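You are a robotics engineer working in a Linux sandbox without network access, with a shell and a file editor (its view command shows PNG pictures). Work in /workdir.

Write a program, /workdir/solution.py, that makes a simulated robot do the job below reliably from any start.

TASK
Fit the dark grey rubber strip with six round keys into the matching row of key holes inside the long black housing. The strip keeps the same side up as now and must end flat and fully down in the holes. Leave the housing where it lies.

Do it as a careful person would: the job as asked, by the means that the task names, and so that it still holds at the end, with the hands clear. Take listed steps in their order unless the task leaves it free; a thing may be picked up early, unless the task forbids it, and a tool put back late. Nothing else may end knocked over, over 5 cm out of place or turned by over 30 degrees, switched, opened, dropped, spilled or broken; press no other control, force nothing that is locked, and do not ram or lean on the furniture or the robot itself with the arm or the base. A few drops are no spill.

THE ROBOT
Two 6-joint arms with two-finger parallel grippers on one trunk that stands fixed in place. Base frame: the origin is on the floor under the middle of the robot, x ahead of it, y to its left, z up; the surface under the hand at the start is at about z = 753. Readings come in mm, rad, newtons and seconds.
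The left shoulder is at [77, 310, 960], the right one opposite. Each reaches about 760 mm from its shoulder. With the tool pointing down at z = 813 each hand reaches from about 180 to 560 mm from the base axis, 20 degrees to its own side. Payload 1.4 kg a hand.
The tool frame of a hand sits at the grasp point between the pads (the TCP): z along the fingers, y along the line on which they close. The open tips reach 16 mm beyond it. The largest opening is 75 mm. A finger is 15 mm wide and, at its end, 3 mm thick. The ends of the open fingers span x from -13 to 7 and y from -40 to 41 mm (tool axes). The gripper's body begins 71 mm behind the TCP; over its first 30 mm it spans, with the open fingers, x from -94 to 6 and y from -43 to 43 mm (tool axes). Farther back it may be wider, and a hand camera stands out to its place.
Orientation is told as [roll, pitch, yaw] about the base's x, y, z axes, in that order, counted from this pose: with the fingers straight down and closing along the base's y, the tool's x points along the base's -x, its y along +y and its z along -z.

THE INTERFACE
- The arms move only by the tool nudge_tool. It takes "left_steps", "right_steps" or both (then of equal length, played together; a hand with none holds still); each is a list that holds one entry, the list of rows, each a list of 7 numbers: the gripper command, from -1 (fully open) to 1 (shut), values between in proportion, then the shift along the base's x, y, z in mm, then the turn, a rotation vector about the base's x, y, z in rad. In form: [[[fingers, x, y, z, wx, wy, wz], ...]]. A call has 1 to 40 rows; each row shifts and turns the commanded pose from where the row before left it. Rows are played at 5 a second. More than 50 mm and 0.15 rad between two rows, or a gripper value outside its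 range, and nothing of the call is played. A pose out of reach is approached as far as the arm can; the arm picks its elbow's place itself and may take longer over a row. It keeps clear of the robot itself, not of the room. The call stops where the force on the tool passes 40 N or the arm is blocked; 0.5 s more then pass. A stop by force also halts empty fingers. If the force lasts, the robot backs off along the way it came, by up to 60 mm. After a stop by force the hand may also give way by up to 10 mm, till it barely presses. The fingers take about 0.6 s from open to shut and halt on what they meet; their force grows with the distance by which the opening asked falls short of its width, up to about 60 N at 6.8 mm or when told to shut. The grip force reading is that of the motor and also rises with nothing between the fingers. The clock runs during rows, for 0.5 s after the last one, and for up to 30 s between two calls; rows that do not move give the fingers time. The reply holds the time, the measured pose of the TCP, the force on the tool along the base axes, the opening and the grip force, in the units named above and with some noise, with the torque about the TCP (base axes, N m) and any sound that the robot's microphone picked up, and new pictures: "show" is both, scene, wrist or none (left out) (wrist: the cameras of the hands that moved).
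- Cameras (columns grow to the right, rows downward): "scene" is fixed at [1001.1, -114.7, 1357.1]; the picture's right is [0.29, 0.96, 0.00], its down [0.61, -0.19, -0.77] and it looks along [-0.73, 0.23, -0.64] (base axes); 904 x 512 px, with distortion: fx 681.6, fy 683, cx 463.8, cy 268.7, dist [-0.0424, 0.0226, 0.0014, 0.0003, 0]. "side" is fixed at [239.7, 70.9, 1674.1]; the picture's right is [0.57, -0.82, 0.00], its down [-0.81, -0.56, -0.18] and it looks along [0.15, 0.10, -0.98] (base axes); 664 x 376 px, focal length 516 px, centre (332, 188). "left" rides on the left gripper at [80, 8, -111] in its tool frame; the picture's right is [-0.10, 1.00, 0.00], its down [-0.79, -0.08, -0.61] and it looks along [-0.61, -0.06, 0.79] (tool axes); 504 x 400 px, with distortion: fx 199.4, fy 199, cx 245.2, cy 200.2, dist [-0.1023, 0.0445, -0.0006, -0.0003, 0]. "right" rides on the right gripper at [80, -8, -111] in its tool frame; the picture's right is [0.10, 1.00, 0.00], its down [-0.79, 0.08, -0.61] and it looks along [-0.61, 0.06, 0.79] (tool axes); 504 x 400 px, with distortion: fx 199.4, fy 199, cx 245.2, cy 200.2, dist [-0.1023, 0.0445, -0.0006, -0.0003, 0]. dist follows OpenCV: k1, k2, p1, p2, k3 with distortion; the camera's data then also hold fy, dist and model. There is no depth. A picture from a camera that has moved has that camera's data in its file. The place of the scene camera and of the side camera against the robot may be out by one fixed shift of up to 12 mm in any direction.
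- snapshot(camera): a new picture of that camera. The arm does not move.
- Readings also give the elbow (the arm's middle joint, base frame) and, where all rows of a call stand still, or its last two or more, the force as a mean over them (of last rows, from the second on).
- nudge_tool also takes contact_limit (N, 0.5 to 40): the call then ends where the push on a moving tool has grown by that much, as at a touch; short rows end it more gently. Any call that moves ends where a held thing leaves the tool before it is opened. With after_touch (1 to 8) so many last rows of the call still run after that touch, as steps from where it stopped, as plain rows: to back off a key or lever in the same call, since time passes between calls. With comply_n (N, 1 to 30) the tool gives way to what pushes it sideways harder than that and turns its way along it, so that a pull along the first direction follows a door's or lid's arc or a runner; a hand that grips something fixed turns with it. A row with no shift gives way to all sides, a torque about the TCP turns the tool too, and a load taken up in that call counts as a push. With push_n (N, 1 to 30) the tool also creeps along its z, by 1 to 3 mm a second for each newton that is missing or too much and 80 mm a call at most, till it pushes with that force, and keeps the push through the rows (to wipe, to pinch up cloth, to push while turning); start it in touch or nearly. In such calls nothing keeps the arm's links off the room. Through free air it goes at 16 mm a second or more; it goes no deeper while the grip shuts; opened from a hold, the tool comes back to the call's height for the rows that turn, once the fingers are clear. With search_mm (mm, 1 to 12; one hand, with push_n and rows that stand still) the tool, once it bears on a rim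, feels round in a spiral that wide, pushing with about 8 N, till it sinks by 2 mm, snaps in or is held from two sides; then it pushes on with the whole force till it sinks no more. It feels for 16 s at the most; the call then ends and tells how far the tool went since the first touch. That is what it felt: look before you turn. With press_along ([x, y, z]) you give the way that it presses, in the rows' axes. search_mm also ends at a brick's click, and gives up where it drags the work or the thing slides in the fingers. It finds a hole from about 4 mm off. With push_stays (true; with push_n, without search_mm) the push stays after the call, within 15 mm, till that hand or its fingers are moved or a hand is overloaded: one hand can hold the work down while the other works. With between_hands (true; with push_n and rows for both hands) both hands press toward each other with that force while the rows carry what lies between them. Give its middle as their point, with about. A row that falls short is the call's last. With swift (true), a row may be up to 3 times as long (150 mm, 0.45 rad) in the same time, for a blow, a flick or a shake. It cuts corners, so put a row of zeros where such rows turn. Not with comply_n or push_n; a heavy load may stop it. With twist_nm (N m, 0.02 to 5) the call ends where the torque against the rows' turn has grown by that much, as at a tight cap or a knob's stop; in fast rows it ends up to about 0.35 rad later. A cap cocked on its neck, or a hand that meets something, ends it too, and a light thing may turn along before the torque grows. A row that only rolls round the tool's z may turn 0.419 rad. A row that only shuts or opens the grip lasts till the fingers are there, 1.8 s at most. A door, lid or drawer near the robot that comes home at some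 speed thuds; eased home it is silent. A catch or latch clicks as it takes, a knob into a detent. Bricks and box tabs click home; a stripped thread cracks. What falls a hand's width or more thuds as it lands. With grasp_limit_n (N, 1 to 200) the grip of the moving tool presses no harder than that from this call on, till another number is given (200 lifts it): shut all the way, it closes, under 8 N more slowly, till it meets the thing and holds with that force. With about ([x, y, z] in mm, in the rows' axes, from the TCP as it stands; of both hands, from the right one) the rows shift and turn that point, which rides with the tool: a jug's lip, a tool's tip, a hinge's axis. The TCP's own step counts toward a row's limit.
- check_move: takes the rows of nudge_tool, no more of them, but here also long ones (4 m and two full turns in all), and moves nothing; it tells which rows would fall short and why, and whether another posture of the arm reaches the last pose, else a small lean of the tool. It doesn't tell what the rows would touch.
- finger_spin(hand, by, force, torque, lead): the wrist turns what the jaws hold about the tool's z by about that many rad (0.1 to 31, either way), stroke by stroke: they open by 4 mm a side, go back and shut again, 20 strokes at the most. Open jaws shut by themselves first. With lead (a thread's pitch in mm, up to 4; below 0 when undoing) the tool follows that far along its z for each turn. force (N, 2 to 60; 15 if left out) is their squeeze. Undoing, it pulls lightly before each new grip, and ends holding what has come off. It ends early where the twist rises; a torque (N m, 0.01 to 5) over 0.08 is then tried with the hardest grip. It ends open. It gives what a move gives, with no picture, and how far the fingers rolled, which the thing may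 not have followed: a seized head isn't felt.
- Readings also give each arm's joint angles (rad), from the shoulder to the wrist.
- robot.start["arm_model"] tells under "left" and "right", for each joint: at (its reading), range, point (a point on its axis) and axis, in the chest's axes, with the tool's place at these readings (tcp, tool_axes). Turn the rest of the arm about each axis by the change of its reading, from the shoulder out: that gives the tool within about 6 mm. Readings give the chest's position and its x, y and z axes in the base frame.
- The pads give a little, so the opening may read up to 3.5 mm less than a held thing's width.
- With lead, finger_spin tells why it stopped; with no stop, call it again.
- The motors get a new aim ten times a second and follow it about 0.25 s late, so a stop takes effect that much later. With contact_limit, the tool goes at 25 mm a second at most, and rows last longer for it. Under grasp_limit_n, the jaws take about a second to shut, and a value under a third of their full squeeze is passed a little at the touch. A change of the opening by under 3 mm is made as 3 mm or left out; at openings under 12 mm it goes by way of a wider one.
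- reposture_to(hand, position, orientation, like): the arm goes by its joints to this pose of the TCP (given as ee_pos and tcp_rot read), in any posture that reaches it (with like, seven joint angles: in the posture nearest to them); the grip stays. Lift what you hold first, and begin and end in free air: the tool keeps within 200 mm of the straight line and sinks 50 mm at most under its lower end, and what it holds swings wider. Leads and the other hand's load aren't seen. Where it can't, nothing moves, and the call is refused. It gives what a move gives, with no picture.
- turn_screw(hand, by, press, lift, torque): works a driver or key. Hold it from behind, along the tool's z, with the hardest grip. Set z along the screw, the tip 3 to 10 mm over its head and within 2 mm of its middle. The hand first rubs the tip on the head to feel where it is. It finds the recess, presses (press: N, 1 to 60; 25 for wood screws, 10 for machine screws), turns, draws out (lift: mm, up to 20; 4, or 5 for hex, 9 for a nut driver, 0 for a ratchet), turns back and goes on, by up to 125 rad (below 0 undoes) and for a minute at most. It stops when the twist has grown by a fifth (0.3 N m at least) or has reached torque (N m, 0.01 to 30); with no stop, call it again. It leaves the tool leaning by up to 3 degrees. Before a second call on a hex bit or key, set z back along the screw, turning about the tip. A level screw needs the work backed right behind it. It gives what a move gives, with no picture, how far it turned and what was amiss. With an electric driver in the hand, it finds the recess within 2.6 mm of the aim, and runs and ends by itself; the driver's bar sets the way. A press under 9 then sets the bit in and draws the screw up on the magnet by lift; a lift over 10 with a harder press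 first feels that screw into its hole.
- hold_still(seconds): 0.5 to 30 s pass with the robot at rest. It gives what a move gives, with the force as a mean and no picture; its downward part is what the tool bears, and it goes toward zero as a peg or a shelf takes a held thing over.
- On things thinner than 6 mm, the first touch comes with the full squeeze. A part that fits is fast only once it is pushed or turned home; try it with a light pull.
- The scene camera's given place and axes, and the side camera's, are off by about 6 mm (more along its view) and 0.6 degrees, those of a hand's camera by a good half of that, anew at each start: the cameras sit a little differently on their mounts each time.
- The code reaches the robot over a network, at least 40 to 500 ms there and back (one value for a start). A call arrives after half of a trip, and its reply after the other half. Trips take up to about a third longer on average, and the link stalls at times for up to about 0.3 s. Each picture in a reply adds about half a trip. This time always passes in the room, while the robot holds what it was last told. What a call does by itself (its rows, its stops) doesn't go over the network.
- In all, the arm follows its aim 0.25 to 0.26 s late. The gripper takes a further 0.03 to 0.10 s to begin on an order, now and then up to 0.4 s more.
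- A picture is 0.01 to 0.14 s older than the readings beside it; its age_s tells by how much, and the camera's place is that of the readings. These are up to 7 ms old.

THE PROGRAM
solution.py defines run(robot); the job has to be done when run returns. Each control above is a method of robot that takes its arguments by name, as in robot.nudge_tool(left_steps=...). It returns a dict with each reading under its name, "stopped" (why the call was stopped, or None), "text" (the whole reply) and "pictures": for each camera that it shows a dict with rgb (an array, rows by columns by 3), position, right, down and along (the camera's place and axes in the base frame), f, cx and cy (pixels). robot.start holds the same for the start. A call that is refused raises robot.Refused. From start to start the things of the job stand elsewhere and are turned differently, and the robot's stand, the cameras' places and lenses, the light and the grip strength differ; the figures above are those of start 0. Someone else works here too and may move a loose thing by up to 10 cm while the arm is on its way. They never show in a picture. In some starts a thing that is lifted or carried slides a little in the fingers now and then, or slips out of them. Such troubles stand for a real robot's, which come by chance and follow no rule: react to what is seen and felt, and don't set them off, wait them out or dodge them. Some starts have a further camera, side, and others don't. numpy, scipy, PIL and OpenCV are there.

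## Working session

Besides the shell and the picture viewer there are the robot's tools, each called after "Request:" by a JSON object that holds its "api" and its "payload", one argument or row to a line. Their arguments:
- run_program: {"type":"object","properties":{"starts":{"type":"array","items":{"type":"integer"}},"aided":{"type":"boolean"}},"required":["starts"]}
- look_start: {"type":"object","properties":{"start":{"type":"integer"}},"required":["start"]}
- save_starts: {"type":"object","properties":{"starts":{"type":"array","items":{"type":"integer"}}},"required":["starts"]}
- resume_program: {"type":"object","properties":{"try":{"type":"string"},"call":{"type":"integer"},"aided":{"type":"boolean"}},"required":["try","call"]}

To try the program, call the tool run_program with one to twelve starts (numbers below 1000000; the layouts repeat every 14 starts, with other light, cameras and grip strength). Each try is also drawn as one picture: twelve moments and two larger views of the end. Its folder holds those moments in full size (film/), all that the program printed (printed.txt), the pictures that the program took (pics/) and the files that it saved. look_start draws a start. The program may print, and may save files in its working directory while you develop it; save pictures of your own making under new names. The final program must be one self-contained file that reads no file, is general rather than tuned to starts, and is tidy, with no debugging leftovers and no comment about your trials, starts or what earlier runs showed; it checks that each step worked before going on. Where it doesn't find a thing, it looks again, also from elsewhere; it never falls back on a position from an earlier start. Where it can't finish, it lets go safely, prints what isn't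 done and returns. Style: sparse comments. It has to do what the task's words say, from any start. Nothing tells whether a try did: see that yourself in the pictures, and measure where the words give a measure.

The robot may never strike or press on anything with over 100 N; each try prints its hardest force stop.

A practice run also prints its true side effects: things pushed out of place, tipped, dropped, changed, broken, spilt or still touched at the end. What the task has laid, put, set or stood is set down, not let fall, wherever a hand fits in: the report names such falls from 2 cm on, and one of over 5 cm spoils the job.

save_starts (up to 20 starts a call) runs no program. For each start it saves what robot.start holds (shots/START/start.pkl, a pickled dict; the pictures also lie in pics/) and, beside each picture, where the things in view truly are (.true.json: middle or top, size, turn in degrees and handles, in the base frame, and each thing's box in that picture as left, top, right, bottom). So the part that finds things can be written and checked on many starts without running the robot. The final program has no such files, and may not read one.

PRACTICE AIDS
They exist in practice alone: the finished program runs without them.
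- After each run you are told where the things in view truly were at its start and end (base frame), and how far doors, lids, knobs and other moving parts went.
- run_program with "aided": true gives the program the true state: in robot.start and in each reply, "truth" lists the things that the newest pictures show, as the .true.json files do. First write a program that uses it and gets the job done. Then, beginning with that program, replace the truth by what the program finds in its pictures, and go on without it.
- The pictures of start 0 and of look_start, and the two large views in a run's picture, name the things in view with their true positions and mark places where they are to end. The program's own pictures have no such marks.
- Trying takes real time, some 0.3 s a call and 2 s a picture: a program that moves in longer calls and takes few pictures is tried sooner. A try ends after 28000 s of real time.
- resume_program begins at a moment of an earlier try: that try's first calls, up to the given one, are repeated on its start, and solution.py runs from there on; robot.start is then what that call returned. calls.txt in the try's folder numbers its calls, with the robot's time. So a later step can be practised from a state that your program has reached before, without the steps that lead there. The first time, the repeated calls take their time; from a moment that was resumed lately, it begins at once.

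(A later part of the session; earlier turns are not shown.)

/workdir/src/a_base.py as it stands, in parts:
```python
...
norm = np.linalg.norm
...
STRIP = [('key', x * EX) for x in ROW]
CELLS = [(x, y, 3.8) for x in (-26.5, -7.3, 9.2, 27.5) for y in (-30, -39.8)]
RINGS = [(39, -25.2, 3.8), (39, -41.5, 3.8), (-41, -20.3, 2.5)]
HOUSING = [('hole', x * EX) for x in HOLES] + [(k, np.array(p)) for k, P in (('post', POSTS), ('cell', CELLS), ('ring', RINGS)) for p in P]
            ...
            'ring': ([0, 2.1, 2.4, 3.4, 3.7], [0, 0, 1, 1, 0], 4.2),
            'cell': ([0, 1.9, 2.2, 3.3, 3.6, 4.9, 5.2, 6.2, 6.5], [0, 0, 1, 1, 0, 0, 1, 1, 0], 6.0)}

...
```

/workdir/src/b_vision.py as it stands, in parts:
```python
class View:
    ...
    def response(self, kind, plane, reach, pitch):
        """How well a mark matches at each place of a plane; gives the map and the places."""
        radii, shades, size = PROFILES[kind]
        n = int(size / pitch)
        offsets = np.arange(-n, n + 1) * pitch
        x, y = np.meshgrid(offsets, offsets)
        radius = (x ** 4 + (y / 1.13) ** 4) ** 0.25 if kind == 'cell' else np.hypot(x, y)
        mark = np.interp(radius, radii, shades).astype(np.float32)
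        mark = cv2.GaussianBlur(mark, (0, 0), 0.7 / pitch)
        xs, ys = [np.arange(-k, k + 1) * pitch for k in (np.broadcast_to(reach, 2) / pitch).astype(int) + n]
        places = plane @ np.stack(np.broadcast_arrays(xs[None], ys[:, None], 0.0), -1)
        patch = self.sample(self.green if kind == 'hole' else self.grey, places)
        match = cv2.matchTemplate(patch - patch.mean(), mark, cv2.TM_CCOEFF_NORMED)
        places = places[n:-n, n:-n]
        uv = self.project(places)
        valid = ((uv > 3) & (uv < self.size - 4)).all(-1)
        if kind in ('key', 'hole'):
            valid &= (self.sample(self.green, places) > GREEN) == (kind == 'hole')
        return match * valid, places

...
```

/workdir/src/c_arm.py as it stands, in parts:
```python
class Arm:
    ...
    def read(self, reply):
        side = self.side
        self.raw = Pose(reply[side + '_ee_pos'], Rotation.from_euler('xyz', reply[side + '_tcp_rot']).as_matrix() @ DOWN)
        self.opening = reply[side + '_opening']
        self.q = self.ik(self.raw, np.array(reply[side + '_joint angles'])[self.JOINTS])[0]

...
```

```bash
cd /workdir; cat src/c_arm.py; cat src/d_job.py; cat dev/devtools.py; cat dev/mk.sh
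```

```text
class Arm:
    """One arm. Its poses are levelled by the housing's floor, and its joints' friction is allowed for."""
    JOINTS = [0, 1, 3, 4, 5, 6]

    def __init__(self, robot, side):
        self.robot, self.side = robot, side
        start, joints = robot.start, self.JOINTS
        model = start['arm_model'][side]
        chest = Pose(start['chest position'], Rotation.from_matrix(np.array(start['chest axes']).T).as_matrix())
        self.at, self.limits = np.array(model['at'])[joints], np.array(model['range'])[joints]
        self.points = chest @ np.array(model['point'])[joints]
        self.axes = np.array(model['axis'])[joints] @ chest.R.T
        self.axes /= norm(self.axes, axis=1)[:, None]
        self.tool = chest @ Pose(model['tcp'], Rotation.from_matrix(np.array(model['tool_axes']).T).as_matrix())
        self.band = np.array([3.8, 13.0, 9.0, 5.5, 2.5, 6.5]) / 1000
        self.bias, self.way = np.zeros(6), np.zeros(6)
        self.lean = np.eye(3)
        self.tip = np.array([7.0, 0.0, 16.0])
        self.housing, self.calibrated = None, False
        self.read(start)
        self.grip = 1 - self.opening / 37.5
        self.aim = self.raw

    def fk(self, q):
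        link, axes, points = Pose([0, 0, 0]), [], []
        for axis, point, angle in zip(self.axes, self.points, q - self.at):
            axes.append(link.R @ axis)
            points.append(link @ point)
            turn = rot(axis * angle)
            link = link @ Pose(point - turn @ point, turn)
        tool = link @ self.tool
        return tool, np.vstack([np.cross(axes, tool.p - points).T, np.transpose(axes)])

    def ik(self, raw, q=None):
        q = self.q if q is None else q
        weight = np.array([1, 1, 1, 200, 200, 200.0])
        for _ in range(30):
            tool, J = self.fk(q)
            miss = np.r_[raw.p - tool.p, log(raw.R @ tool.R.T)] * weight
            if norm(miss) < 0.01:
                break
            J = J * weight[:, None]
            step = J.T @ np.linalg.solve(J @ J.T + 10 * np.eye(6), miss)
            q = np.clip(q + step * min(1, 0.4 / np.abs(step).max()), *self.limits.T)
        return q, norm(miss) < 0.5

    def swing(self, p):
        away = p - self.points[0]
        return rot(EZ * np.arctan2(away[1], away[0]))

    def skew(self, p):
        return self.swing(p) @ self.lean @ self.swing(p).T

    def unlevelled(self, pose):
        return Pose(pose.p, self.skew(pose.p).T @ pose.R)

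    @property
    def pose(self):
        return Pose(self.raw.p, self.skew(self.raw.p) @ self.raw.R)

    def level(self, flat):
        """Takes a pose that truly lies flat as the measure of the readings' lean; gives it corrected."""
        before, swing = self.pose, self.swing(self.raw.p)
        self.lean = swing.T @ rot(np.cross(flat.R[:, 2], EZ)) @ swing @ self.lean
        return self.pose @ before.inv @ flat

    def reaches(self, pose, bend=0.45):
        q, ok = self.ik(self.unlevelled(pose))
        return ok and q[2] > bend and np.all(np.abs(q - self.limits.mean(1)) < np.ptp(self.limits, axis=1) / 2 - 0.04)

    def nearest(self, pose):
        """This pose, drawn toward the shoulder till it is within reach."""
        for _ in range(30):
            if self.reaches(pose):
                break
            pose = pose + self.swing(pose.p) @ (-8 * EX)
        return pose

    def hold(self, tilt):
        """Where the strip should lie in the tool frame: the fingertips end just under its plate."""
        hand = rot(-EY * tilt) @ DOWN
        return Pose(np.array([-4, 0, LIFT - RING]) - hand @ self.tip, hand).inv

    def read(self, reply):
        side = self.side
        self.raw = Pose(reply[side + '_ee_pos'], Rotation.from_euler('xyz', reply[side + '_tcp_rot']).as_matrix() @ DOWN)
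        self.opening = reply[side + '_opening']
        self.q = self.ik(self.raw, np.array(reply[side + '_joint angles'])[self.JOINTS])[0]

    def send(self, aim, step=30.0, rest=0, **options):
        """Takes the command in a straight line to this aim."""
        shift, turn = aim.p - self.aim.p, log(aim.R @ self.aim.R.T)
        n = int(max(1, np.ceil(norm(shift) / step), np.ceil(norm(turn) / min(0.13, step / 150))))
        grip = float(np.clip(self.grip, -1, 1))
        rows = [[grip, *map(float, shift / n), *map(float, turn / n)]] * n + [[grip] + [0.0] * 6] * rest
        for i in range(0, len(rows), 40):
            reply = self.robot.nudge_tool(**{self.side + '_steps': [rows[i:i + 40]]}, **options)
            self.read(reply)
            if reply['stopped'] or 'out of reach' in reply['text']:
                self.aim = self.raw
                raise Setback('the %s arm was stopped' % self.side)
        self.aim = aim
        return reply

    def move(self, pose, step=30.0, free=True):
        """Moves the tool itself to this pose: each joint is commanded past its goal by its friction band."""
        raw = self.unlevelled(pose)
        goal, ok = self.ik(raw)
        if not ok:
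            raise Setback('a pose is out of reach')
        back = log(self.raw.R @ raw.R.T)
        share = min(1.0, 15 / max(norm(raw.p - self.raw.p), 200 * norm(back), 1e-6))
        last_leg = goal - self.ik(Pose(raw.p + (self.raw.p - raw.p) * share, rot(back * share) @ raw.R), goal)[0]
        way = np.sign(last_leg) * (np.abs(last_leg) > [0.0005, 0.001, 0.001, 0.002, 0.0015, 0.003])
        lag = np.clip(self.ik(self.aim)[0] - self.q, self.bias - self.band, self.bias + self.band)
        lead = np.where(way != 0, self.bias + way * self.band, lag)
        self.send(self.fk(np.clip(goal + lead, *self.limits.T))[0], step)
        if free:
            miss = np.clip(goal - self.q, -0.01, 0.01) * (way != 0)
            turned = way * self.way < 0
            self.band = np.clip(self.band + 0.3 * turned * way * miss, 0.001, 0.03)
            self.bias = np.clip(self.bias + np.where(turned, 0.3, 0.5) * miss, -0.03, 0.03)
        self.way = np.where(way != 0, way, self.way)

    def relax(self):
        """Puts the command in the middle of the friction bands, where the arm stands firmest."""
        self.send(self.fk(self.q + self.bias)[0])

    def shift(self, vector, step=30.0):
        """Shifts the command alone."""
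        self.send(self.aim + self.skew(self.raw.p).T @ vector, step)

    def rise(self, height):
        if self.raw.p[2] < height - 10:
            self.move(self.nearest(self.pose + (height - self.raw.p[2]) * EZ), free=False)

    def touch(self, depth):
        """Goes down in short steps till the tool no longer follows."""
        heights = [self.raw.p[2]]
        for _ in range(int(depth / 2) + 4):
            self.send(self.aim + -2 * EZ)
            heights.append(self.raw.p[2])
            if len(heights) > 4 and heights[-5] - heights[-1] < 2.5 and heights[-3] - heights[-1] < 0.9:
                say('touch', np.diff(heights))
                return
        raise Setback('nothing was touched')

    def fingers(self, opening, rest=3, **options):
        self.grip = 1 - opening / 37.5
        self.send(self.aim, rest=rest, **options)

    def look(self):
        picture = self.send(self.aim, show='wrist')['pictures'][self.side]
        return View(picture, self.pose @ self.raw.inv)


KEY_DEPTH = 7.0


def flat(pose):
    return Pose(pose.p, rot(EZ * heading(pose.R)))


def offset(strip):
    """How far the worse of the end keys is from its hole, for a strip given in the row's axes."""
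    return max(norm((strip @ (x * EX - KEY_DEPTH * EZ) - x * EX)[:2]) for x in ROW[[0, -1]])


class Job:
    def __init__(self, robot):
        self.robot = robot
        self.arms = [Arm(robot, 'left'), Arm(robot, 'right')]
        self.arm = None
        self.housing = None
        self.held = None

    def park(self, arm):
        place = Pose([260, 400 if arm.side == 'left' else -400, 980], DOWN)
        if norm(arm.pose.p - place.p) > 30:
            arm.rise(HIGH)
            arm.move(place)

    def use(self, arm):
        for other in self.arms:
            if other is not arm:
                self.park(other)
        self.arm = arm

    def fixed_views(self):
        for name in ('side', 'scene'):
            if name in self.robot.start['pictures']:
                yield View(self.robot.snapshot(camera=name)['pictures'][name])

    def views(self):
        if self.arm:
            yield self.arm.look()
        yield from self.fixed_views()
        for arm in self.arms:
            self.park(arm)
        yield from self.fixed_views()
        for k, x, y in [(0, 430, 90), (1, 430, -70), (1, 490, -10), (0, 490, 160), (0, 360, 20), (1, 370, -150)]:
            self.use(self.arms[k])
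            self.arm.move(self.arm.nearest(Pose([x, y, 900], rot(-EY * 0.2) @ DOWN)))
            yield self.arm.look()

    def locate(self, name, find, height):
        for view in self.views():
            pose = find(view, Pose([430, 20, height]), (240, 300))
            if pose:
                eye = view.pose.p
                say('located', name, ps(pose), eye)
                return Pose(eye + (pose.p - eye) * (eye[2] - height) / (eye[2] - pose.p[2]),
                            rot(EZ * np.arctan2(pose.R[1, 0], pose.R[0, 0])))
        raise Setback('the %s was not found' % name)

    def choose(self, strip):
        """The arm and the forward tilt of its fingers that reach both the strip and the holes."""
        for tilt in np.radians([8, 12, 16, 20, 25, 30]):
            for arm in sorted(self.arms, key=lambda a: a is not self.arm):
                if all(arm.reaches(flat(x) @ arm.hold(tilt).inv, 0.65) for x in (strip, self.housing)):
                    return arm, tilt
        raise Setback('no arm reaches')

    def see_housing(self, view, guess):
        housing = view.fit(HOUSING, guess, (0.05, 0.05, 0.05), 15)
        if not housing or len(housing.marks) < 10:
            housing = view.find_housing(Pose(guess.p), 150)
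        say('housing', ps(housing))
        if not housing:
            raise Setback('the housing is not where it was seen')
        return housing

    def measure_housing(self, tilt):
        arm, housing = self.arm, self.housing
        arm.grip = 0.1
        for height in (100, 55):
            arm.move(arm.nearest(flat(housing) @ arm.hold(tilt).inv + height * EZ))
            housing = arm.level(self.see_housing(arm.look(), housing))
        arm.housing = self.housing = housing
        say('lean', eul(arm.lean))
        arm.rise(HIGH)

    def see_strip(self, guess, reach):
        view = self.arm.look()
        strip = view.fit(STRIP, guess, (0.02, 0.05, 1), 10)
        if not strip or len(strip.marks) < 5:
            strip = view.find_strip(Pose(guess.p), reach + 70)
        say('strip', ps(strip), tru())
        if not strip or norm((strip.p - guess.p)[:2]) > reach:
            raise Setback('the strip is not where it was seen')
        return Pose(strip.p, rot(EZ * heading(strip.R, heading(guess.R))))

    def pick(self, strip, tilt):
        arm, strip = self.arm, flat(strip)
        arm.grip = 0.1
        for height, reach in ((95, 45), (35, 12), (10, 6)):
            arm.move(strip @ arm.hold(tilt).inv + height * EZ)
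            strip = self.see_strip(strip, reach)
        if not arm.calibrated:
            arm.touch(25)
            strip = self.see_strip(strip, 6)
            arm.tip = arm.tip + arm.pose.R[2] * (strip.p[2] - RING - (arm.pose @ arm.tip)[2])
            arm.calibrated = True
            say('tip', arm.tip)
        for k in range(8):
            arm.move(strip @ arm.hold(tilt).inv, free=k > 0)
            strip = self.see_strip(strip, 6)
            miss = strip.inv @ (arm.pose @ arm.hold(tilt)).p
            say('miss', miss)
            if np.all(np.abs(miss) < [3, 1.5, 0.6]):
                break
        self.held = Pose(arm.pose.inv @ strip.p, arm.hold(tilt).R)
        say('before', arm.raw.p, self.held.p)
        arm.relax()
        say('relaxed', arm.raw.p)
        arm.fingers(0, rest=8, grasp_limit_n=10)
        say('shut', arm.raw.p)
        self.check_grip(arm.look())
        arm.move(arm.pose + 40 * EZ, step=12)
        self.check_grip(arm.look())

    def check_grip(self, view):
        arm = self.arm
        strip = view.fit(STRIP, arm.pose @ self.held, (0.003, 0.1, 0.05), 8)
        say('held', ps(strip and arm.pose.inv @ strip), arm.opening, strip and len(strip.marks), tru())
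        if not strip or arm.opening < 12:
            self.held = None
            raise Setback('the strip is not in the hand')
        self.held = arm.pose.inv @ strip
        return strip

    def compare(self, view, strip):
        arm = self.arm
        housing = view.fit(HOUSING, arm.housing, (0.007, 0.007, 0.01), 8)
        arm.housing = housing
        rel = flat_end(housing).inv @ strip
        say('   rel', ps(rel), 'off', offset(rel), '| H', ps(housing))
        return rel

    def observe(self):
        view = self.arm.look()
        return self.compare(view, self.check_grip(view))

    def place(self, point, **options):
        housing = self.arm.housing
        lean = Pose([0, 0, 0], rot(EX * ROLL * np.sign(housing.R[0, 0])))
        self.arm.move(flat_end(housing) @ Pose(point + KEY_DEPTH * (lean.R[:, 2] - EZ)) @ lean @ self.held.inv, **options)

    def insert(self, tilt):
        arm = self.arm
        self.place([0, 25, SEAT + 38], step=20)
        self.observe()
        for height, tolerance in ((35, 3), (18, 1.0), (9, 0.7)):
            for _ in range(5):
                self.place([0, 0, SEAT + height], step=10)
                if offset(self.observe()) < tolerance:
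                    break
        for _ in range(4):
            self.place([0, 0, SEAT - 2], step=4, free=False)
            if self.observe().p[2] < 6:
                break
        arm.fingers(16.8)
        say('opening', arm.opening)
        strip = arm.pose @ self.held
        def look(strip):
            view = arm.look()
            strip = view.fit(STRIP, Pose(strip.p, flat_end(arm.housing).R), (0.003, 0.1, 0.05), 8)
            self.compare(view, strip)
            say(tru(), arm.raw.p)
            return strip
        strip = look(strip)
        for z in (6, 12):
            arm.move(arm.pose + z * EZ, step=4, free=False)
            strip = look(strip)
        arm.tip[1] = self.held.p[1]
        arm.fingers(0)
        arm.move(strip @ arm.hold(tilt).inv + 8 * EZ)
        arm.touch(15)
        arm.shift(-15 * EZ, 5)
        say('pressed', strip.inv @ (arm.pose @ arm.tip), LOG[-1][2][arm.side + '_force'])
        arm.shift(15 * EZ, 10)
        arm.move(arm.pose + 20 * EZ, step=6, free=False)
        arm.fingers(34)
        strip = look(strip)

    def attempt(self):
        self.housing = self.housing or self.locate('housing', View.find_housing, TABLE + 7)
        strip = self.locate('strip', View.find_strip, TABLE + RING)
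        arm, tilt = self.choose(strip)
        say(arm.side, np.degrees(tilt))
        self.use(arm)
        if not arm.housing:
            self.measure_housing(tilt)
        self.pick(strip, tilt)
        self.insert(tilt)


def flat_end(housing):
    return housing if housing.R[0, 0] > 0 else housing @ HALF_TURN


def run(robot):
    job = Job(robot)
    for _ in range(4):
        try:
            job.attempt()
            return
        except Setback as setback:
            say('SETBACK', setback)
            job.arm.fingers(34)
            job.arm.rise(HIGH)

import pickle, traceback
np.set_printoptions(precision=2, suppress=True, linewidth=220)
LOG = []; TXT = []
def say(*a): TXT.append(f'[{len(LOG)-1}] ' + ' '.join(str(np.round(x, 2)) if isinstance(x, (float, np.floating)) else str(x) for x in a))
def eul(R): return np.degrees(Rotation.from_matrix(R).as_euler('xyz'))
def ps(P): return None if P is None else f'{P.p} {eul(P.R)}' + (f' n={len(P.marks)}/{len(P.misses)} rms={np.sqrt((P.misses[P.misses<.8]**2).mean()):.2f}' if hasattr(P, 'marks') else '')
def true(name='silicone key strip'):
    for n, k, r in LOG[::-1]:
        for t in r.get('truth') or []:
            if t['name'] == name: return t
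def tru():
    s, h = true(), true('key holes')
    return '' if not s or not h else f"T {s['centre']} {s['yaw']} {s['tilt']} {s['foot_top_z']} H {h['top'][:2]} {h['yaw']}"
class Spy:
    def __init__(s, robot):
        s.r = robot; s.start = robot.start; s.Refused = robot.Refused; LOG.clear(); TXT.clear(); LOG.append(('start', {}, dict(robot.start)))
    def __getattr__(s, name):
        def f(**kw):
            r = getattr(s.r, name)(**kw); LOG.append((name, kw, dict(r)))
            if r.get('stopped'): say('STOPPED', r['stopped'][:150])
            for line in r['text'].split('\n'):
                if any(w in line for w in ('short', 'sound', 'heard', 'thud', 'click', 'reach')): say('TEXT', line[:200])
            return r
        return f
_run = run
def run(robot):
    try: _run(Spy(robot))
    except Exception: say(traceback.format_exc()); print('CRASH')
    finally:
        for n, k, r in LOG:
            r['pictures'] = {c: dict(p, rgb=cv2.imencode('.png', np.asarray(p['rgb']))[1]) for c, p in (r.get('pictures') or {}).items()}
        pickle.dump(LOG, open('log.pkl', 'wb')); open('log.txt', 'w').write('\n'.join(TXT) + '\n')
#!/bin/bash
cd /workdir; cat src/a_base.py src/b_vision.py src/c_arm.py "$@" dev/devtools.py > solution.py; python -c "import ast;ast.parse(open('/workdir/solution.py').read())"
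```

```bash
cd /workdir; cat dev/L.py dev/view.py dev/ba.py dev/t3.py dev/x2.py; cat runs/018_start1/log.txt | cut -c1-260; ls runs/018_start1; cat shots/0/pics/*scene.true.json | head -c 3000
```

```text
import glob
for _f in ('a_base','b_vision'): exec(open(f'/workdir/src/{_f}.py').read())
from view import *
from cam import shot
np.set_printoptions(precision=2,suppress=True,linewidth=220)
def eul(R): return np.degrees(Rotation.from_matrix(R).as_euler('xyz'))
import pickle,sys,cv2,numpy as np,glob
def load(run):
    L=pickle.load(open((glob.glob(f'/workdir/runs/{run}/log.pkl') or glob.glob(f'/workdir/runs/{run}*/log.pkl'))[0],'rb'))
    for n,k,r in L:
        for p in (r.get('pictures') or {}).values():
            if p['rgb'].ndim<3: p['rgb']=cv2.imdecode(p['rgb'],1)
    return L
def pics(log):
    return [(i,c,p) for i,(n,k,r) in enumerate(log) for c,p in (r.get('pictures') or {}).items()]
def gam(im,g=0.6): return (255*(im/255.)**g).astype(np.uint8)
def sheet(ims,cols,path):
    h=max(i.shape[0] for i in ims); w=max(i.shape[1] for i in ims)
    out=np.zeros((h*((len(ims)+cols-1)//cols),w*cols,3),np.uint8)
    for k,i in enumerate(ims): out[k//cols*h:k//cols*h+i.shape[0],k%cols*w:k%cols*w+i.shape[1]]=i
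    cv2.imwrite(path,out[...,::-1])
def label(im,t):
    im=np.ascontiguousarray(im); cv2.putText(im,t,(3,14),0,.5,(255,255,0),1); return im
from L import *
from scipy.sparse import lil_matrix
D=pickle.load(open('D2.pkl','rb'))
M=[(k,np.array(p,float)) for k,p in HOUSING]; X0=np.array([p for k,p in M])
V=[View(d[2]) for d in D]; H=[Pose(d[3],d[4]) for d in D]
for it in range(2):
    obs=[]
    for j,v in enumerate(V):
        h=v.fit(M,H[j],(.05,.05,.05))
        if h is None: print('lost',D[j][:2]); continue
        H[j]=h
        for i,(k,x) in enumerate(M):
            hit=v.spot(k,h@Pose(x),1.5)
            if hit: obs.append((j,i,*hit[0],hit[1]))
    obs=np.array(obs); J=obs[:,0].astype(int); I=obs[:,1].astype(int); n=len(M)
    def res(z):
        X=z[:3*n].reshape(n,3); r=np.zeros((len(obs),2))
        for j in np.unique(J):
            w=z[3*n+6*j:3*n+6*j+6]; m=J==j
            r[m]=V[j].project(H[j]@Pose(w[:3],rot(w[3:]))@X[I[m]])-obs[m,2:4]
        return np.r_[r.ravel()/.15,((X-X0)/np.where(np.arange(n)<21,.5,3)[:,None]).ravel()]
    S=lil_matrix((2*len(obs)+3*n,3*n+6*len(V)),dtype=int)
    for o,(j,i) in enumerate(zip(J,I)): S[2*o:2*o+2,3*i:3*i+3]=1; S[2*o:2*o+2,3*n+6*j:3*n+6*j+6]=1
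    for k in range(3*n): S[2*len(obs)+k,k]=1
    s=least_squares(res,np.r_[np.array([p for k,p in M]).ravel(),np.zeros(6*len(V))],jac_sparsity=S,loss='soft_l1',x_scale='jac',max_nfev=40)
    X=s.x[:3*n].reshape(n,3); M=[(k,x) for (k,_),x in zip(M,X)]
    for j in range(len(V)): w=s.x[3*n+6*j:3*n+6*j+6]; H[j]=H[j]@Pose(w[:3],rot(w[3:]))
r=s.fun[:2*len(obs)].reshape(-1,2)*.15
for i,(k,x) in enumerate(M): print(k,x,x-X0[i],(I==i).sum(),'q %.2f rms %.2f'%(obs[I==i,4].mean(),np.sqrt((r[I==i]**2).sum(1).mean())))
print([int((J==j).sum()) for j in range(60,len(V))])
pickle.dump(M,open('M.pkl','wb'))
from L import *
import time
t=time.time(); out={}
for s in range(60):
    d,T=shot(s); S=T['silicone key strip']; H=T['key holes']; line=f'{s:2d} '
    for c in('scene','side','left','right'):
        v=View(d['pictures'][c]); pl=Pose([430,20,761])
        a=v.find_strip(pl,(220,280)); b=v.find_housing(pl,(220,280))
        def f(x,t,yaw,mod):
            if x is None: return '   --      '
            e=norm((x.p-t)[:2]); dy=(eul(x.R)[2]-yaw+mod/2)%mod-mod/2
            return f'{len(x.marks):2d}/{e:3.0f}/{dy:4.0f}'
        line+=' | '+f(a,S['centre'],S['yaw'],180)+' '+f(b,H['top'],H['yaw'],360)
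    print(line)
print(time.time()-t)

def run(robot):
    job = Job(robot)
    job.housing = job.locate('housing', View.find_housing, TABLE + 7)
    arm = job.arms[0]; job.use(arm); tilt = np.radians(8)
    job.measure_housing(tilt)
    arm.tip = np.array([6.78, -0.85, 14.42])
    hand = rot(-EY * tilt) @ DOWN
    def see():
        h = arm.look().fit(HOUSING, arm.housing, (0.007, 0.007, 0.02), 8); arm.housing = h
        return h.inv @ (arm.pose @ arm.tip), eul(h.R.T @ arm.pose.R @ hand.T)
    def go(z, roll, n=3):
        R = rot(EX * np.radians(roll)) @ hand
        for k in range(n):
            arm.move(arm.housing @ Pose(np.array([-4, -.7, z]) - R @ arm.tip, R), step=10)
            t, e = see()
            if abs(t[2] - z) < .7: break
        return t
    arm.fingers(12)
    go(30, 0, 1)
    for roll in (0, 4, 8, 12):
        go(12, roll, 1)
        for z in (5.2, 4.2, 3.2, 2.2):
            t = go(z, roll, 2)
            arm.fingers(21, rest=4, grasp_limit_n=10); o = arm.opening; t2, e = see()
            arm.fingers(12, rest=3)
            say(roll, 'before', t, 'open', o, 'at', t2, e[0], 'wall', o / 2 + t2[1], 'inner', o / 2 - t2[1])
    arm.rise(HIGH)
[1] located housing [ 442.33 -103.76  754.4 ] [ -0.43  -0.6  167.25] n=21/21 rms=0.20 [ 138.7   -9.  1576.3]
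[2] located strip [431.95  29.95 749.6 ] [   0.      1.07 -162.33] n=6/6 rms=0.08 [ 138.7   -9.  1576.3]
[2] right 8.0
[5] housing [ 436.17 -108.73  753.65] [  0.73  -0.87 173.89] n=18/18 rms=0.19
[7] housing [ 437.3  -105.85  754.29] [  0.06  -0.3  173.94] n=16/16 rms=0.20
[7] lean [ 0.01 -1.41  0.  ]
[10] strip [431.51  28.95 755.85] [ 0.   -1.77 24.37] n=6/6 rms=0.08 T [423.0, 28.0, 757.0] 18.0 0 [753.0, 762.0] H [435.0, -105.0] 167.0
[12] strip [431.18  27.73 757.39] [ 0.   -1.12 24.19] n=6/6 rms=0.17 T [423.0, 28.0, 757.0] 18.0 0 [753.0, 762.0] H [435.0, -105.0] 167.0
[14] strip [430.8   26.97 757.92] [-0.   -0.66 24.2 ] n=6/6 rms=0.13 T [423.0, 28.0, 757.0] 18.0 0 [753.0, 762.0] H [435.0, -105.0] 167.0
[21] touch [-4.4 -1.4 -2.8 -2.   0.2 -0.2 -0.1]
[22] strip [430.68  27.22 757.49] [ 0.   -0.93 24.09] n=6/6 rms=0.17 T [423.0, 28.0, 757.0] 18.0 0 [753.0, 762.0] H [435.0, -105.0] 167.0
[22] tip [ 7.91 -0.   22.2 ]
[24] strip [429.82  28.68 758.28] [-0.   -0.87 24.37] n=6/6 rms=0.11 T [423.0, 28.0, 757.0] 18.0 0 [753.0, 762.0] H [435.0, -105.0] 167.0
[24] miss [ 0.56  0.03 -0.87]
[26] strip [429.54  28.79 758.38] [-0.   -0.88 24.41] n=6/6 rms=0.06 T [423.0, 28.0, 757.0] 18.0 0 [753.0, 762.0] H [435.0, -105.0] 167.0
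[26] miss [ 0.09  0.06 -1.06]
[28] strip [429.36  29.21 757.78] [ 0.   -1.16 24.37] n=6/6 rms=0.16 T [423.0, 28.0, 757.0] 18.0 0 [753.0, 762.0] H [435.0, -105.0] 167.0
[28] miss [-1.82 -0.92 -0.16]
[28] before [428.9  28.  776.7] [ 1.57  0.92 18.87]
[29] relaxed [428.7  27.5 775.2]
[30] shut [429.5  28.6 777.1]
[31] held [ 2.4   0.21 19.24] [ 179.98   -6.71 -179.87] 15.1 6 T [423.0, 28.0, 757.0] 18.0 0 [753.0, 762.0] H [435.0, -105.0] 167.0
[33] held [ 2.55 -0.1  19.36] [ 179.98   -6.6  -179.83] 15.1 6 T [422.0, 27.0, 792.0] 18.0 0 [787.0, 797.0] H [435.0, -105.0] 167.0
[35] held [ 2.56  0.55 18.98] [ 179.98   -6.55 -179.84] 15.1 6 T [437.0, -75.0, 794.0] -13.0 6 [788.0, 799.0] H [435.0, -105.0] 167.0
[35]    rel [-5.28 30.43 38.43] [-5.61  0.2  -0.16] off 30.37 | H [ 442.5  -108.82  755.42] [ -0.07  -0.08 173.62] n=10/10 rms=0.15
[37] held [ 2.7  0.3 19.2] [ 179.99   -6.71 -179.89] 15.1 6 T [438.0, -105.0, 794.0] -13.0 6 [788.0, 799.0] H [435.0, -105.0] 167.0
[37]    rel [ 3.11  0.38 37.52] [-5.59 -0.17 -0.18] off 3.16 | H [ 438.29 -108.69  755.68] [ -0.03  -0.33 173.61] n=6/6 rms=0.22
[39] held [ 2.5   0.1  18.91] [ 179.98   -6.73 -179.84] 15.1 6 T [434.0, -108.0, 795.0] -13.0 6 [789.0, 801.0] H [435.0, -105.0] 167.0
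[39]    rel [-1.05 -3.03 38.55] [-6.15  0.45  0.04] off 3.98 | H [ 436.79 -106.51  755.98] [ -0.12  -0.57 173.81] n=5/5 rms=0.18
[41] held [ 2.56  0.56 19.03] [ 179.97   -6.62 -179.78] 15.1 6 T [437.0, -103.0, 798.0] -13.0 6 [793.0, 804.0] H [435.0, -105.0] 167.0
[41]    rel [ 1.06  2.58 42.1 ] [-5.49 -0.25  0.06] off 2.25 | H [ 437.62 -106.23  755.64] [ -0.1   -0.43 173.87] n=5/5 rms=0.11
[43] held [ 2.25  0.37 19.21] [ 179.97   -6.45 -179.77] 15.1 6 T [437.0, -103.0, 781.0] -13.0 5 [776.0, 786.0] H [435.0, -105.0] 167.0
[43]    rel [ 1.25  2.59 24.36] [-5.37 -0.43 -0.39] off 2.66 | H [ 438.39 -107.9   755.55] [ -0.06  -0.39 173.81] n=6/6 rms=0.21
[45] held [ 2.51  0.26 19.34] [ 179.97   -6.57 -179.74] 15.1 6 T [436.0, -104.0, 779.0] -13.0 6 [774.0, 785.0] H [435.0, -105.0] 167.0
[45]    rel [ 0.59  1.44 22.38] [-5.5  -0.24  0.21] off 1.16 | H [ 438.04 -108.12  755.6 ] [  0.01  -0.48 173.73] n=6/6 rms=0.19
[47] held [ 2.61  0.42 19.42] [ 179.97   -6.52 -179.79] 15.1 6 T [436.0, -104.0, 778.0] -13.0 6 [772.0, 783.0] H [435.0, -105.0] 167.0
[47]    rel [ 0.32  1.39 20.76] [-5.54 -0.27  0.07] off 0.86 | H [ 438.08 -108.17  756.02] [  0.08  -0.69 173.62] n=6/6 rms=0.24
[49] held [ 2.44  0.13 19.29] [ 179.97   -6.47 -179.74] 15.1 6 T [435.0, -105.0, 769.0] -13.0 6 [763.0, 775.0] H [435.0, -105.0] 167.0
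[49]    rel [ 0.01  0.26 11.73] [-5.89  0.15 -0.04] off 0.5 | H [ 437.89 -108.25  755.92] [  0.02  -0.66 173.55] n=6/6 rms=0.16
[51] held [ 2.24  0.21 19.23] [ 179.97   -6.58 -179.73] 15.1 6 T [436.0, -104.0, 761.0] -13.0 6 [756.0, 767.0] H [435.0, -105.0] 167.0
[51]    rel [0.59 0.8  4.42] [-5.76 -0.06 -0.3 ] off 0.71 | H [ 437.39 -106.21  756.1 ] [ -0.03  -0.6  173.92] n=6/6 rms=0.34
[52] opening 15.1
[53]    rel [0.4  0.71 4.81] [-0.03  0.17 -0.39] off 1.15 | H [ 437.33 -106.2   756.02] [ -0.06  -0.54 173.94] n=6/6 rms=0.33
[53] T [436.0, -104.0, 761.0] -13.0 6 [756.0, 767.0] H [435.0, -105.0] 167.0 [ 438.5 -103.8  779.8]
[55]    rel [ 1.01  1.65 10.25] [ 0.12  0.2  -0.53] off 2.4 | H [ 438.27 -106.84  756.56] [  0.06  -0.54 174.01] n=6/6 rms=0.31
[55] T [437.0, -103.0, 767.0] -13.0 6 [761.0, 773.0] H [435.0, -104.0] 167.0 [ 439.9 -103.6  785.9]
[57] Traceback (most recent call last):
  File "solution.py", line 595, in run
    try: _run(Spy(robot))
         ~~~~^^^^^^^^^^^^
  File "solution.py", line 562, in run
    job.attempt()
    ~~~~~~~~~~~^^
  File "solution.py", line 551, in attempt
    self.insert(tilt)
    ~~~~~~~~~~~^^^^^^
  File "solution.py", line 530, in insert
    strip = look(strip)
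  File "solution.py", line 524, in look
    self.compare(view, strip)
    ~~~~~~~~~~~~^^^^^^^^^^^^^
  File "solution.py", line 492, in compare
    rel = flat_end(housing).inv @ strip
          ~~~~~~~~~~~~~~~~~~~~~~^~~~~~~
  File "solution.py", line 57, in __matmul__
    return np.asarray(other, float) @ self.R.T + self.p
           ~~~~~~~~~~~~~~~~~~~~~~~~~^~~~~~~~~~
ValueError: matmul: Input operand 0 does not have enough dimensions (has 0, gufunc core with signature (n?,k),(k,m?)->(n?,m?) requires 1)

calls.txt
film
film.png
log.pkl
log.txt
pics
printed.txt
solution.py
{"time_s": 0.0, "things": [{"name": "silicone key strip", "centre": [497.0, 40.0, 757.0], "size": [131.0, 16.0, 9.0], "yaw": 34.0, "tilt": 0, "foot_top_z": [753.0, 762.0], "box": [412, 346, 509, 410]}, {"name": "key holes", "top": [507.0, -85.0, 755.0], "size": [133.0, 18.0], "yaw": -15.0}, {"name": "lot card", "centre": [416.0, -250.0, 761.0], "size": [127.0, 76.0, 2.0], "yaw": -90.0, "tilt": 0, "foot_top_z": [760.0, 762.0], "box": [138, 345, 256, 418]}, {"name": "panel housing", "centre": [501.0, -105.0, 768.0], "size": [264.0, 70.0, 30.0], "yaw": -15.0, "tilt": 0, "foot_top_z": [753.0, 783.0], "box": [281, 317, 374, 523]}, {"name": "key strip tray", "centre": [540.0, -250.0, 771.0], "size": [105.0, 160.0, 22.0], "yaw": -92.0, "tilt": 0, "foot_top_z": [760.0, 782.0], "box": [131, 389, 252, 543]}, {"name": "circuit board", "centre": [464.0, -407.0, 793.0], "size": [148.0, 59.0, 11.0], "yaw": -135.0, "tilt": 7, "foot_top_z": [778.0, 808.0], "box": [-14, 387, 87, 485]}, {"name": "circuit board", "centre": [479.0, -399.0, 766.0], "size": [148.0, 59.0, 11.0], "yaw": -105.0, "tilt": 5, "foot_top_z": [758.0, 773.0], "box": [68, 428, 118, 480]}, {"name": "circuit board", "centre": [466.0, -426.0, 783.0], "size":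 [148.0, 59.0, 11.0], "yaw": -93.0, "tilt": 166, "foot_top_z": [767.0, 800.0], "box": [-14, 401, 97, 462]}, {"name": "circuit board", "centre": [511.0, -396.0, 765.0], "size": [148.0, 59.0, 11.0], "yaw": -149.0, "tilt": 173, "foot_top_z": [750.0, 780.0], "box": [35, 449, 110, 523]}, {"name": "circuit board", "centre": [523.0, -404.0, 784.0], "size": [148.0, 59.0, 11.0], "yaw": -115.0, "tilt": 6, "foot_top_z": [771.0, 798.0], "box": [-13, 446, 97, 523]}, {"name": "circuit board", "centre": [546.0, -401.0, 772.0], "size": [148.0, 59.0, 11.0], "yaw": 94.0, "tilt": 12, "foot_top_z": [758.0, 785.0], "box": [-2, 456, 116, 536]}, {"name": "circuit board", "centre": [493.0, -449.0, 774.0], "size": [148.0, 59.0, 11.0], "yaw": -126.0, "tilt": 10, "foot_top_z": [761.0, 787.0]}, {"name": "inspection stamp", "centre": [450.0, 185.0, 792.0], "size": [62.0, 32.0, 78.0], "yaw": 0.0, "tilt": 0, "foot_top_z": [753.0, 831.0], "handles": [[450.0, 185.0, 814.0]], "box": [539, 279, 580, 345]}, {"name": "circuit board", "centre": [599.0, -396.0, 771.0], "size": [148.0, 59.0, 11.0], "yaw": -84.0, "tilt": 10, "foot_top_z": [758.0, 785.0], "box": [-13, 518, 119, 541]}, {"name": "circuit board", "centre": [528.0, -469.0, 774.0], "size": [148.0, 59.0, 11.0], "yaw": -139.0, "tilt": 164, "foot_top_z": [749.0, 799.0], "box": [-11, 500, 33, 534]}, {"name": "circuit board", "centre": [551.0, -475.0, 776.0], "size": [148.0, 59.0, 11.0], "yaw": -115.0, "tilt": 15, "foot_top_z": [758.0, 795.0], "box": [-13, 504, 9, 539]}]}
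```

View /workdir/start0/pics/000_scene.png

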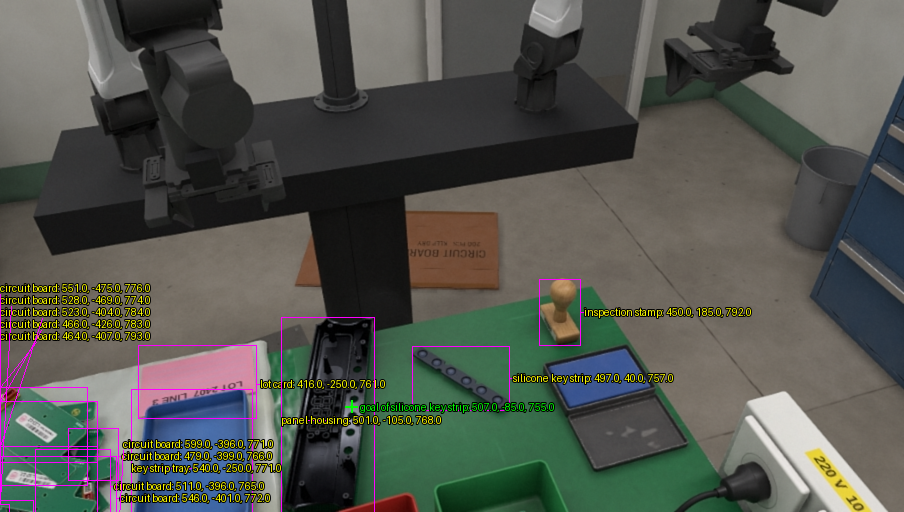

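```bash
cd /workdir; python - <<'E'
import re
p='src/a_base.py'; s=open(p).read()
s=s.replace("'cell': ([0, 1.9, 2.2, 3.3, 3.6, 4.9, 5.2, 6.2, 6.5], [0, 0, 1, 1, 0, 0, 1, 1, 0], 6.0)}","'cell': ([0, 1.95, 2.25, 4.0, 4.3, 4.8, 5.1, 6.5, 6.8], [0, 0, 1, 1, 0, 0, 1, 1, 0], 6.0)}")
s=s.replace("CELLS = [(x, y, 3.8) for x in (-26.5, -7.3, 9.2, 27.5) for y in (-30, -39.8)]","CELLS = [(x, y, 3.6) for x in (-26.6, -7.4, 9.3, 27.5) for y in (-30.1, -40.0)]")
s=s.replace("RINGS = [(39, -25.2, 3.8), (39, -41.5, 3.8), (-41, -20.3, 2.5)]","RINGS = [(39.1, -25.4, 3.1), (39.1, -42.1, 3.1), (-39.3, -21.3, -0.7)]")
open(p,'w').write(s)
p='src/b_vision.py'; s=open(p).read()
s=s.replace("radius = (x ** 4 + (y / 1.13) ** 4) ** 0.25 if kind == 'cell' else np.hypot(x, y)","radius = norm([x, y / 1.1], 3.4, axis=0) if kind == 'cell' else np.hypot(x, y)")
open(p,'w').write(s)
E
cd dev; python ba.py
```

```text
hole [-56.28   0.05   0.06] [-0.03  0.05  0.06] 59 q 0.93 rms 0.27
hole [-33.63   0.07  -0.07] [ 0.07  0.07 -0.07] 64 q 0.93 rms 0.45
hole [-11.72   0.03  -0.09] [-0.02  0.03 -0.09] 64 q 0.94 rms 0.26
hole [11.22  0.02 -0.09] [-0.08  0.02 -0.09] 64 q 0.92 rms 0.32
hole [33.58  0.02 -0.18] [-0.07  0.02 -0.18] 59 q 0.91 rms 0.56
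hole [56.72  0.02 -0.01] [ 0.02  0.02 -0.01] 53 q 0.88 rms 0.36
post [-69.49   0.41   6.31] [-0.09  0.01 -0.09] 57 q 0.84 rms 0.36
post [69.85  0.35  6.28] [ 0.05  0.05 -0.02] 62 q 0.82 rms 0.22
post [-23.53  -7.62   6.32] [ 0.07 -0.02  0.12] 55 q 0.87 rms 0.18
post [-23.55   6.91   6.34] [0.05 0.01 0.04] 55 q 0.91 rms 0.20
post [23.46 -7.63  6.34] [-0.04 -0.03  0.14] 44 q 0.89 rms 0.25
post [23.42  6.9   6.35] [ 0.02 -0.    0.15] 47 q 0.90 rms 0.34
post [-36.05 -34.29   6.47] [ 0.15  0.01 -0.03] 51 q 0.79 rms 0.15
post [  1.26 -34.45   6.44] [ 0.06 -0.05  0.14] 71 q 0.75 rms 0.25
post [ 37.56 -34.43   6.19] [-0.14 -0.03  0.09] 50 q 0.76 rms 0.30
post [-108.85  -35.43   22.37] [-0.05 -0.13 -0.03] 26 q 0.81 rms 0.20
post [-57.33 -35.45  22.36] [ 0.17 -0.15 -0.04] 45 q 0.84 rms 0.17
post [108.33 -38.63  20.07] [-0.07 -0.03 -0.03] 22 q 0.81 rms 0.20
post [-110.84    6.57   19.42] [-0.04  0.07 -0.08] 44 q 0.81 rms 0.25
post [-80.57   6.51  21.5 ] [0.03 0.11 0.1 ] 69 q 0.81 rms 0.28
post [80.02  4.37 21.3 ] [-0.08 -0.03 -0.1 ] 66 q 0.81 rms 0.21
cell [-26.56 -30.09   3.65] [0.04 0.01 0.05] 90 q 0.84 rms 0.07
cell [-26.54 -40.     3.55] [ 0.06  0.   -0.05] 93 q 0.84 rms 0.09
cell [ -7.36 -30.12   3.61] [ 0.04 -0.02  0.01] 93 q 0.84 rms 0.07
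cell [ -7.37 -40.     3.55] [ 0.03 -0.   -0.05] 94 q 0.85 rms 0.07
cell [  9.33 -30.12   3.59] [ 0.03 -0.02 -0.01] 93 q 0.83 rms 0.07
cell [  9.31 -40.02   3.54] [ 0.01 -0.02 -0.06] 95 q 0.83 rms 0.08
cell [ 27.48 -30.14   3.58] [-0.02 -0.04 -0.02] 82 q 0.81 rms 0.09
cell [ 27.5  -40.03   3.55] [ 0.   -0.03 -0.05] 94 q 0.82 rms 0.09
ring [ 39.12 -25.39   3.1 ] [0.02 0.01 0.  ] 46 q 0.81 rms 0.09
ring [ 39.15 -42.12   3.16] [ 0.05 -0.02  0.06] 55 q 0.78 rms 0.14
ring [-39.27 -21.27  -0.72] [ 0.03  0.03 -0.02] 42 q 0.83 rms 0.16
[19, 14, 15, 16, 14, 14, 14, 14, 13, 16, 16, 16, 16, 17, 16, 16, 16, 15, 15, 14, 14, 19, 15, 14, 14, 13, 11, 16, 15, 15, 16, 16, 16, 16, 15, 15, 16]
```

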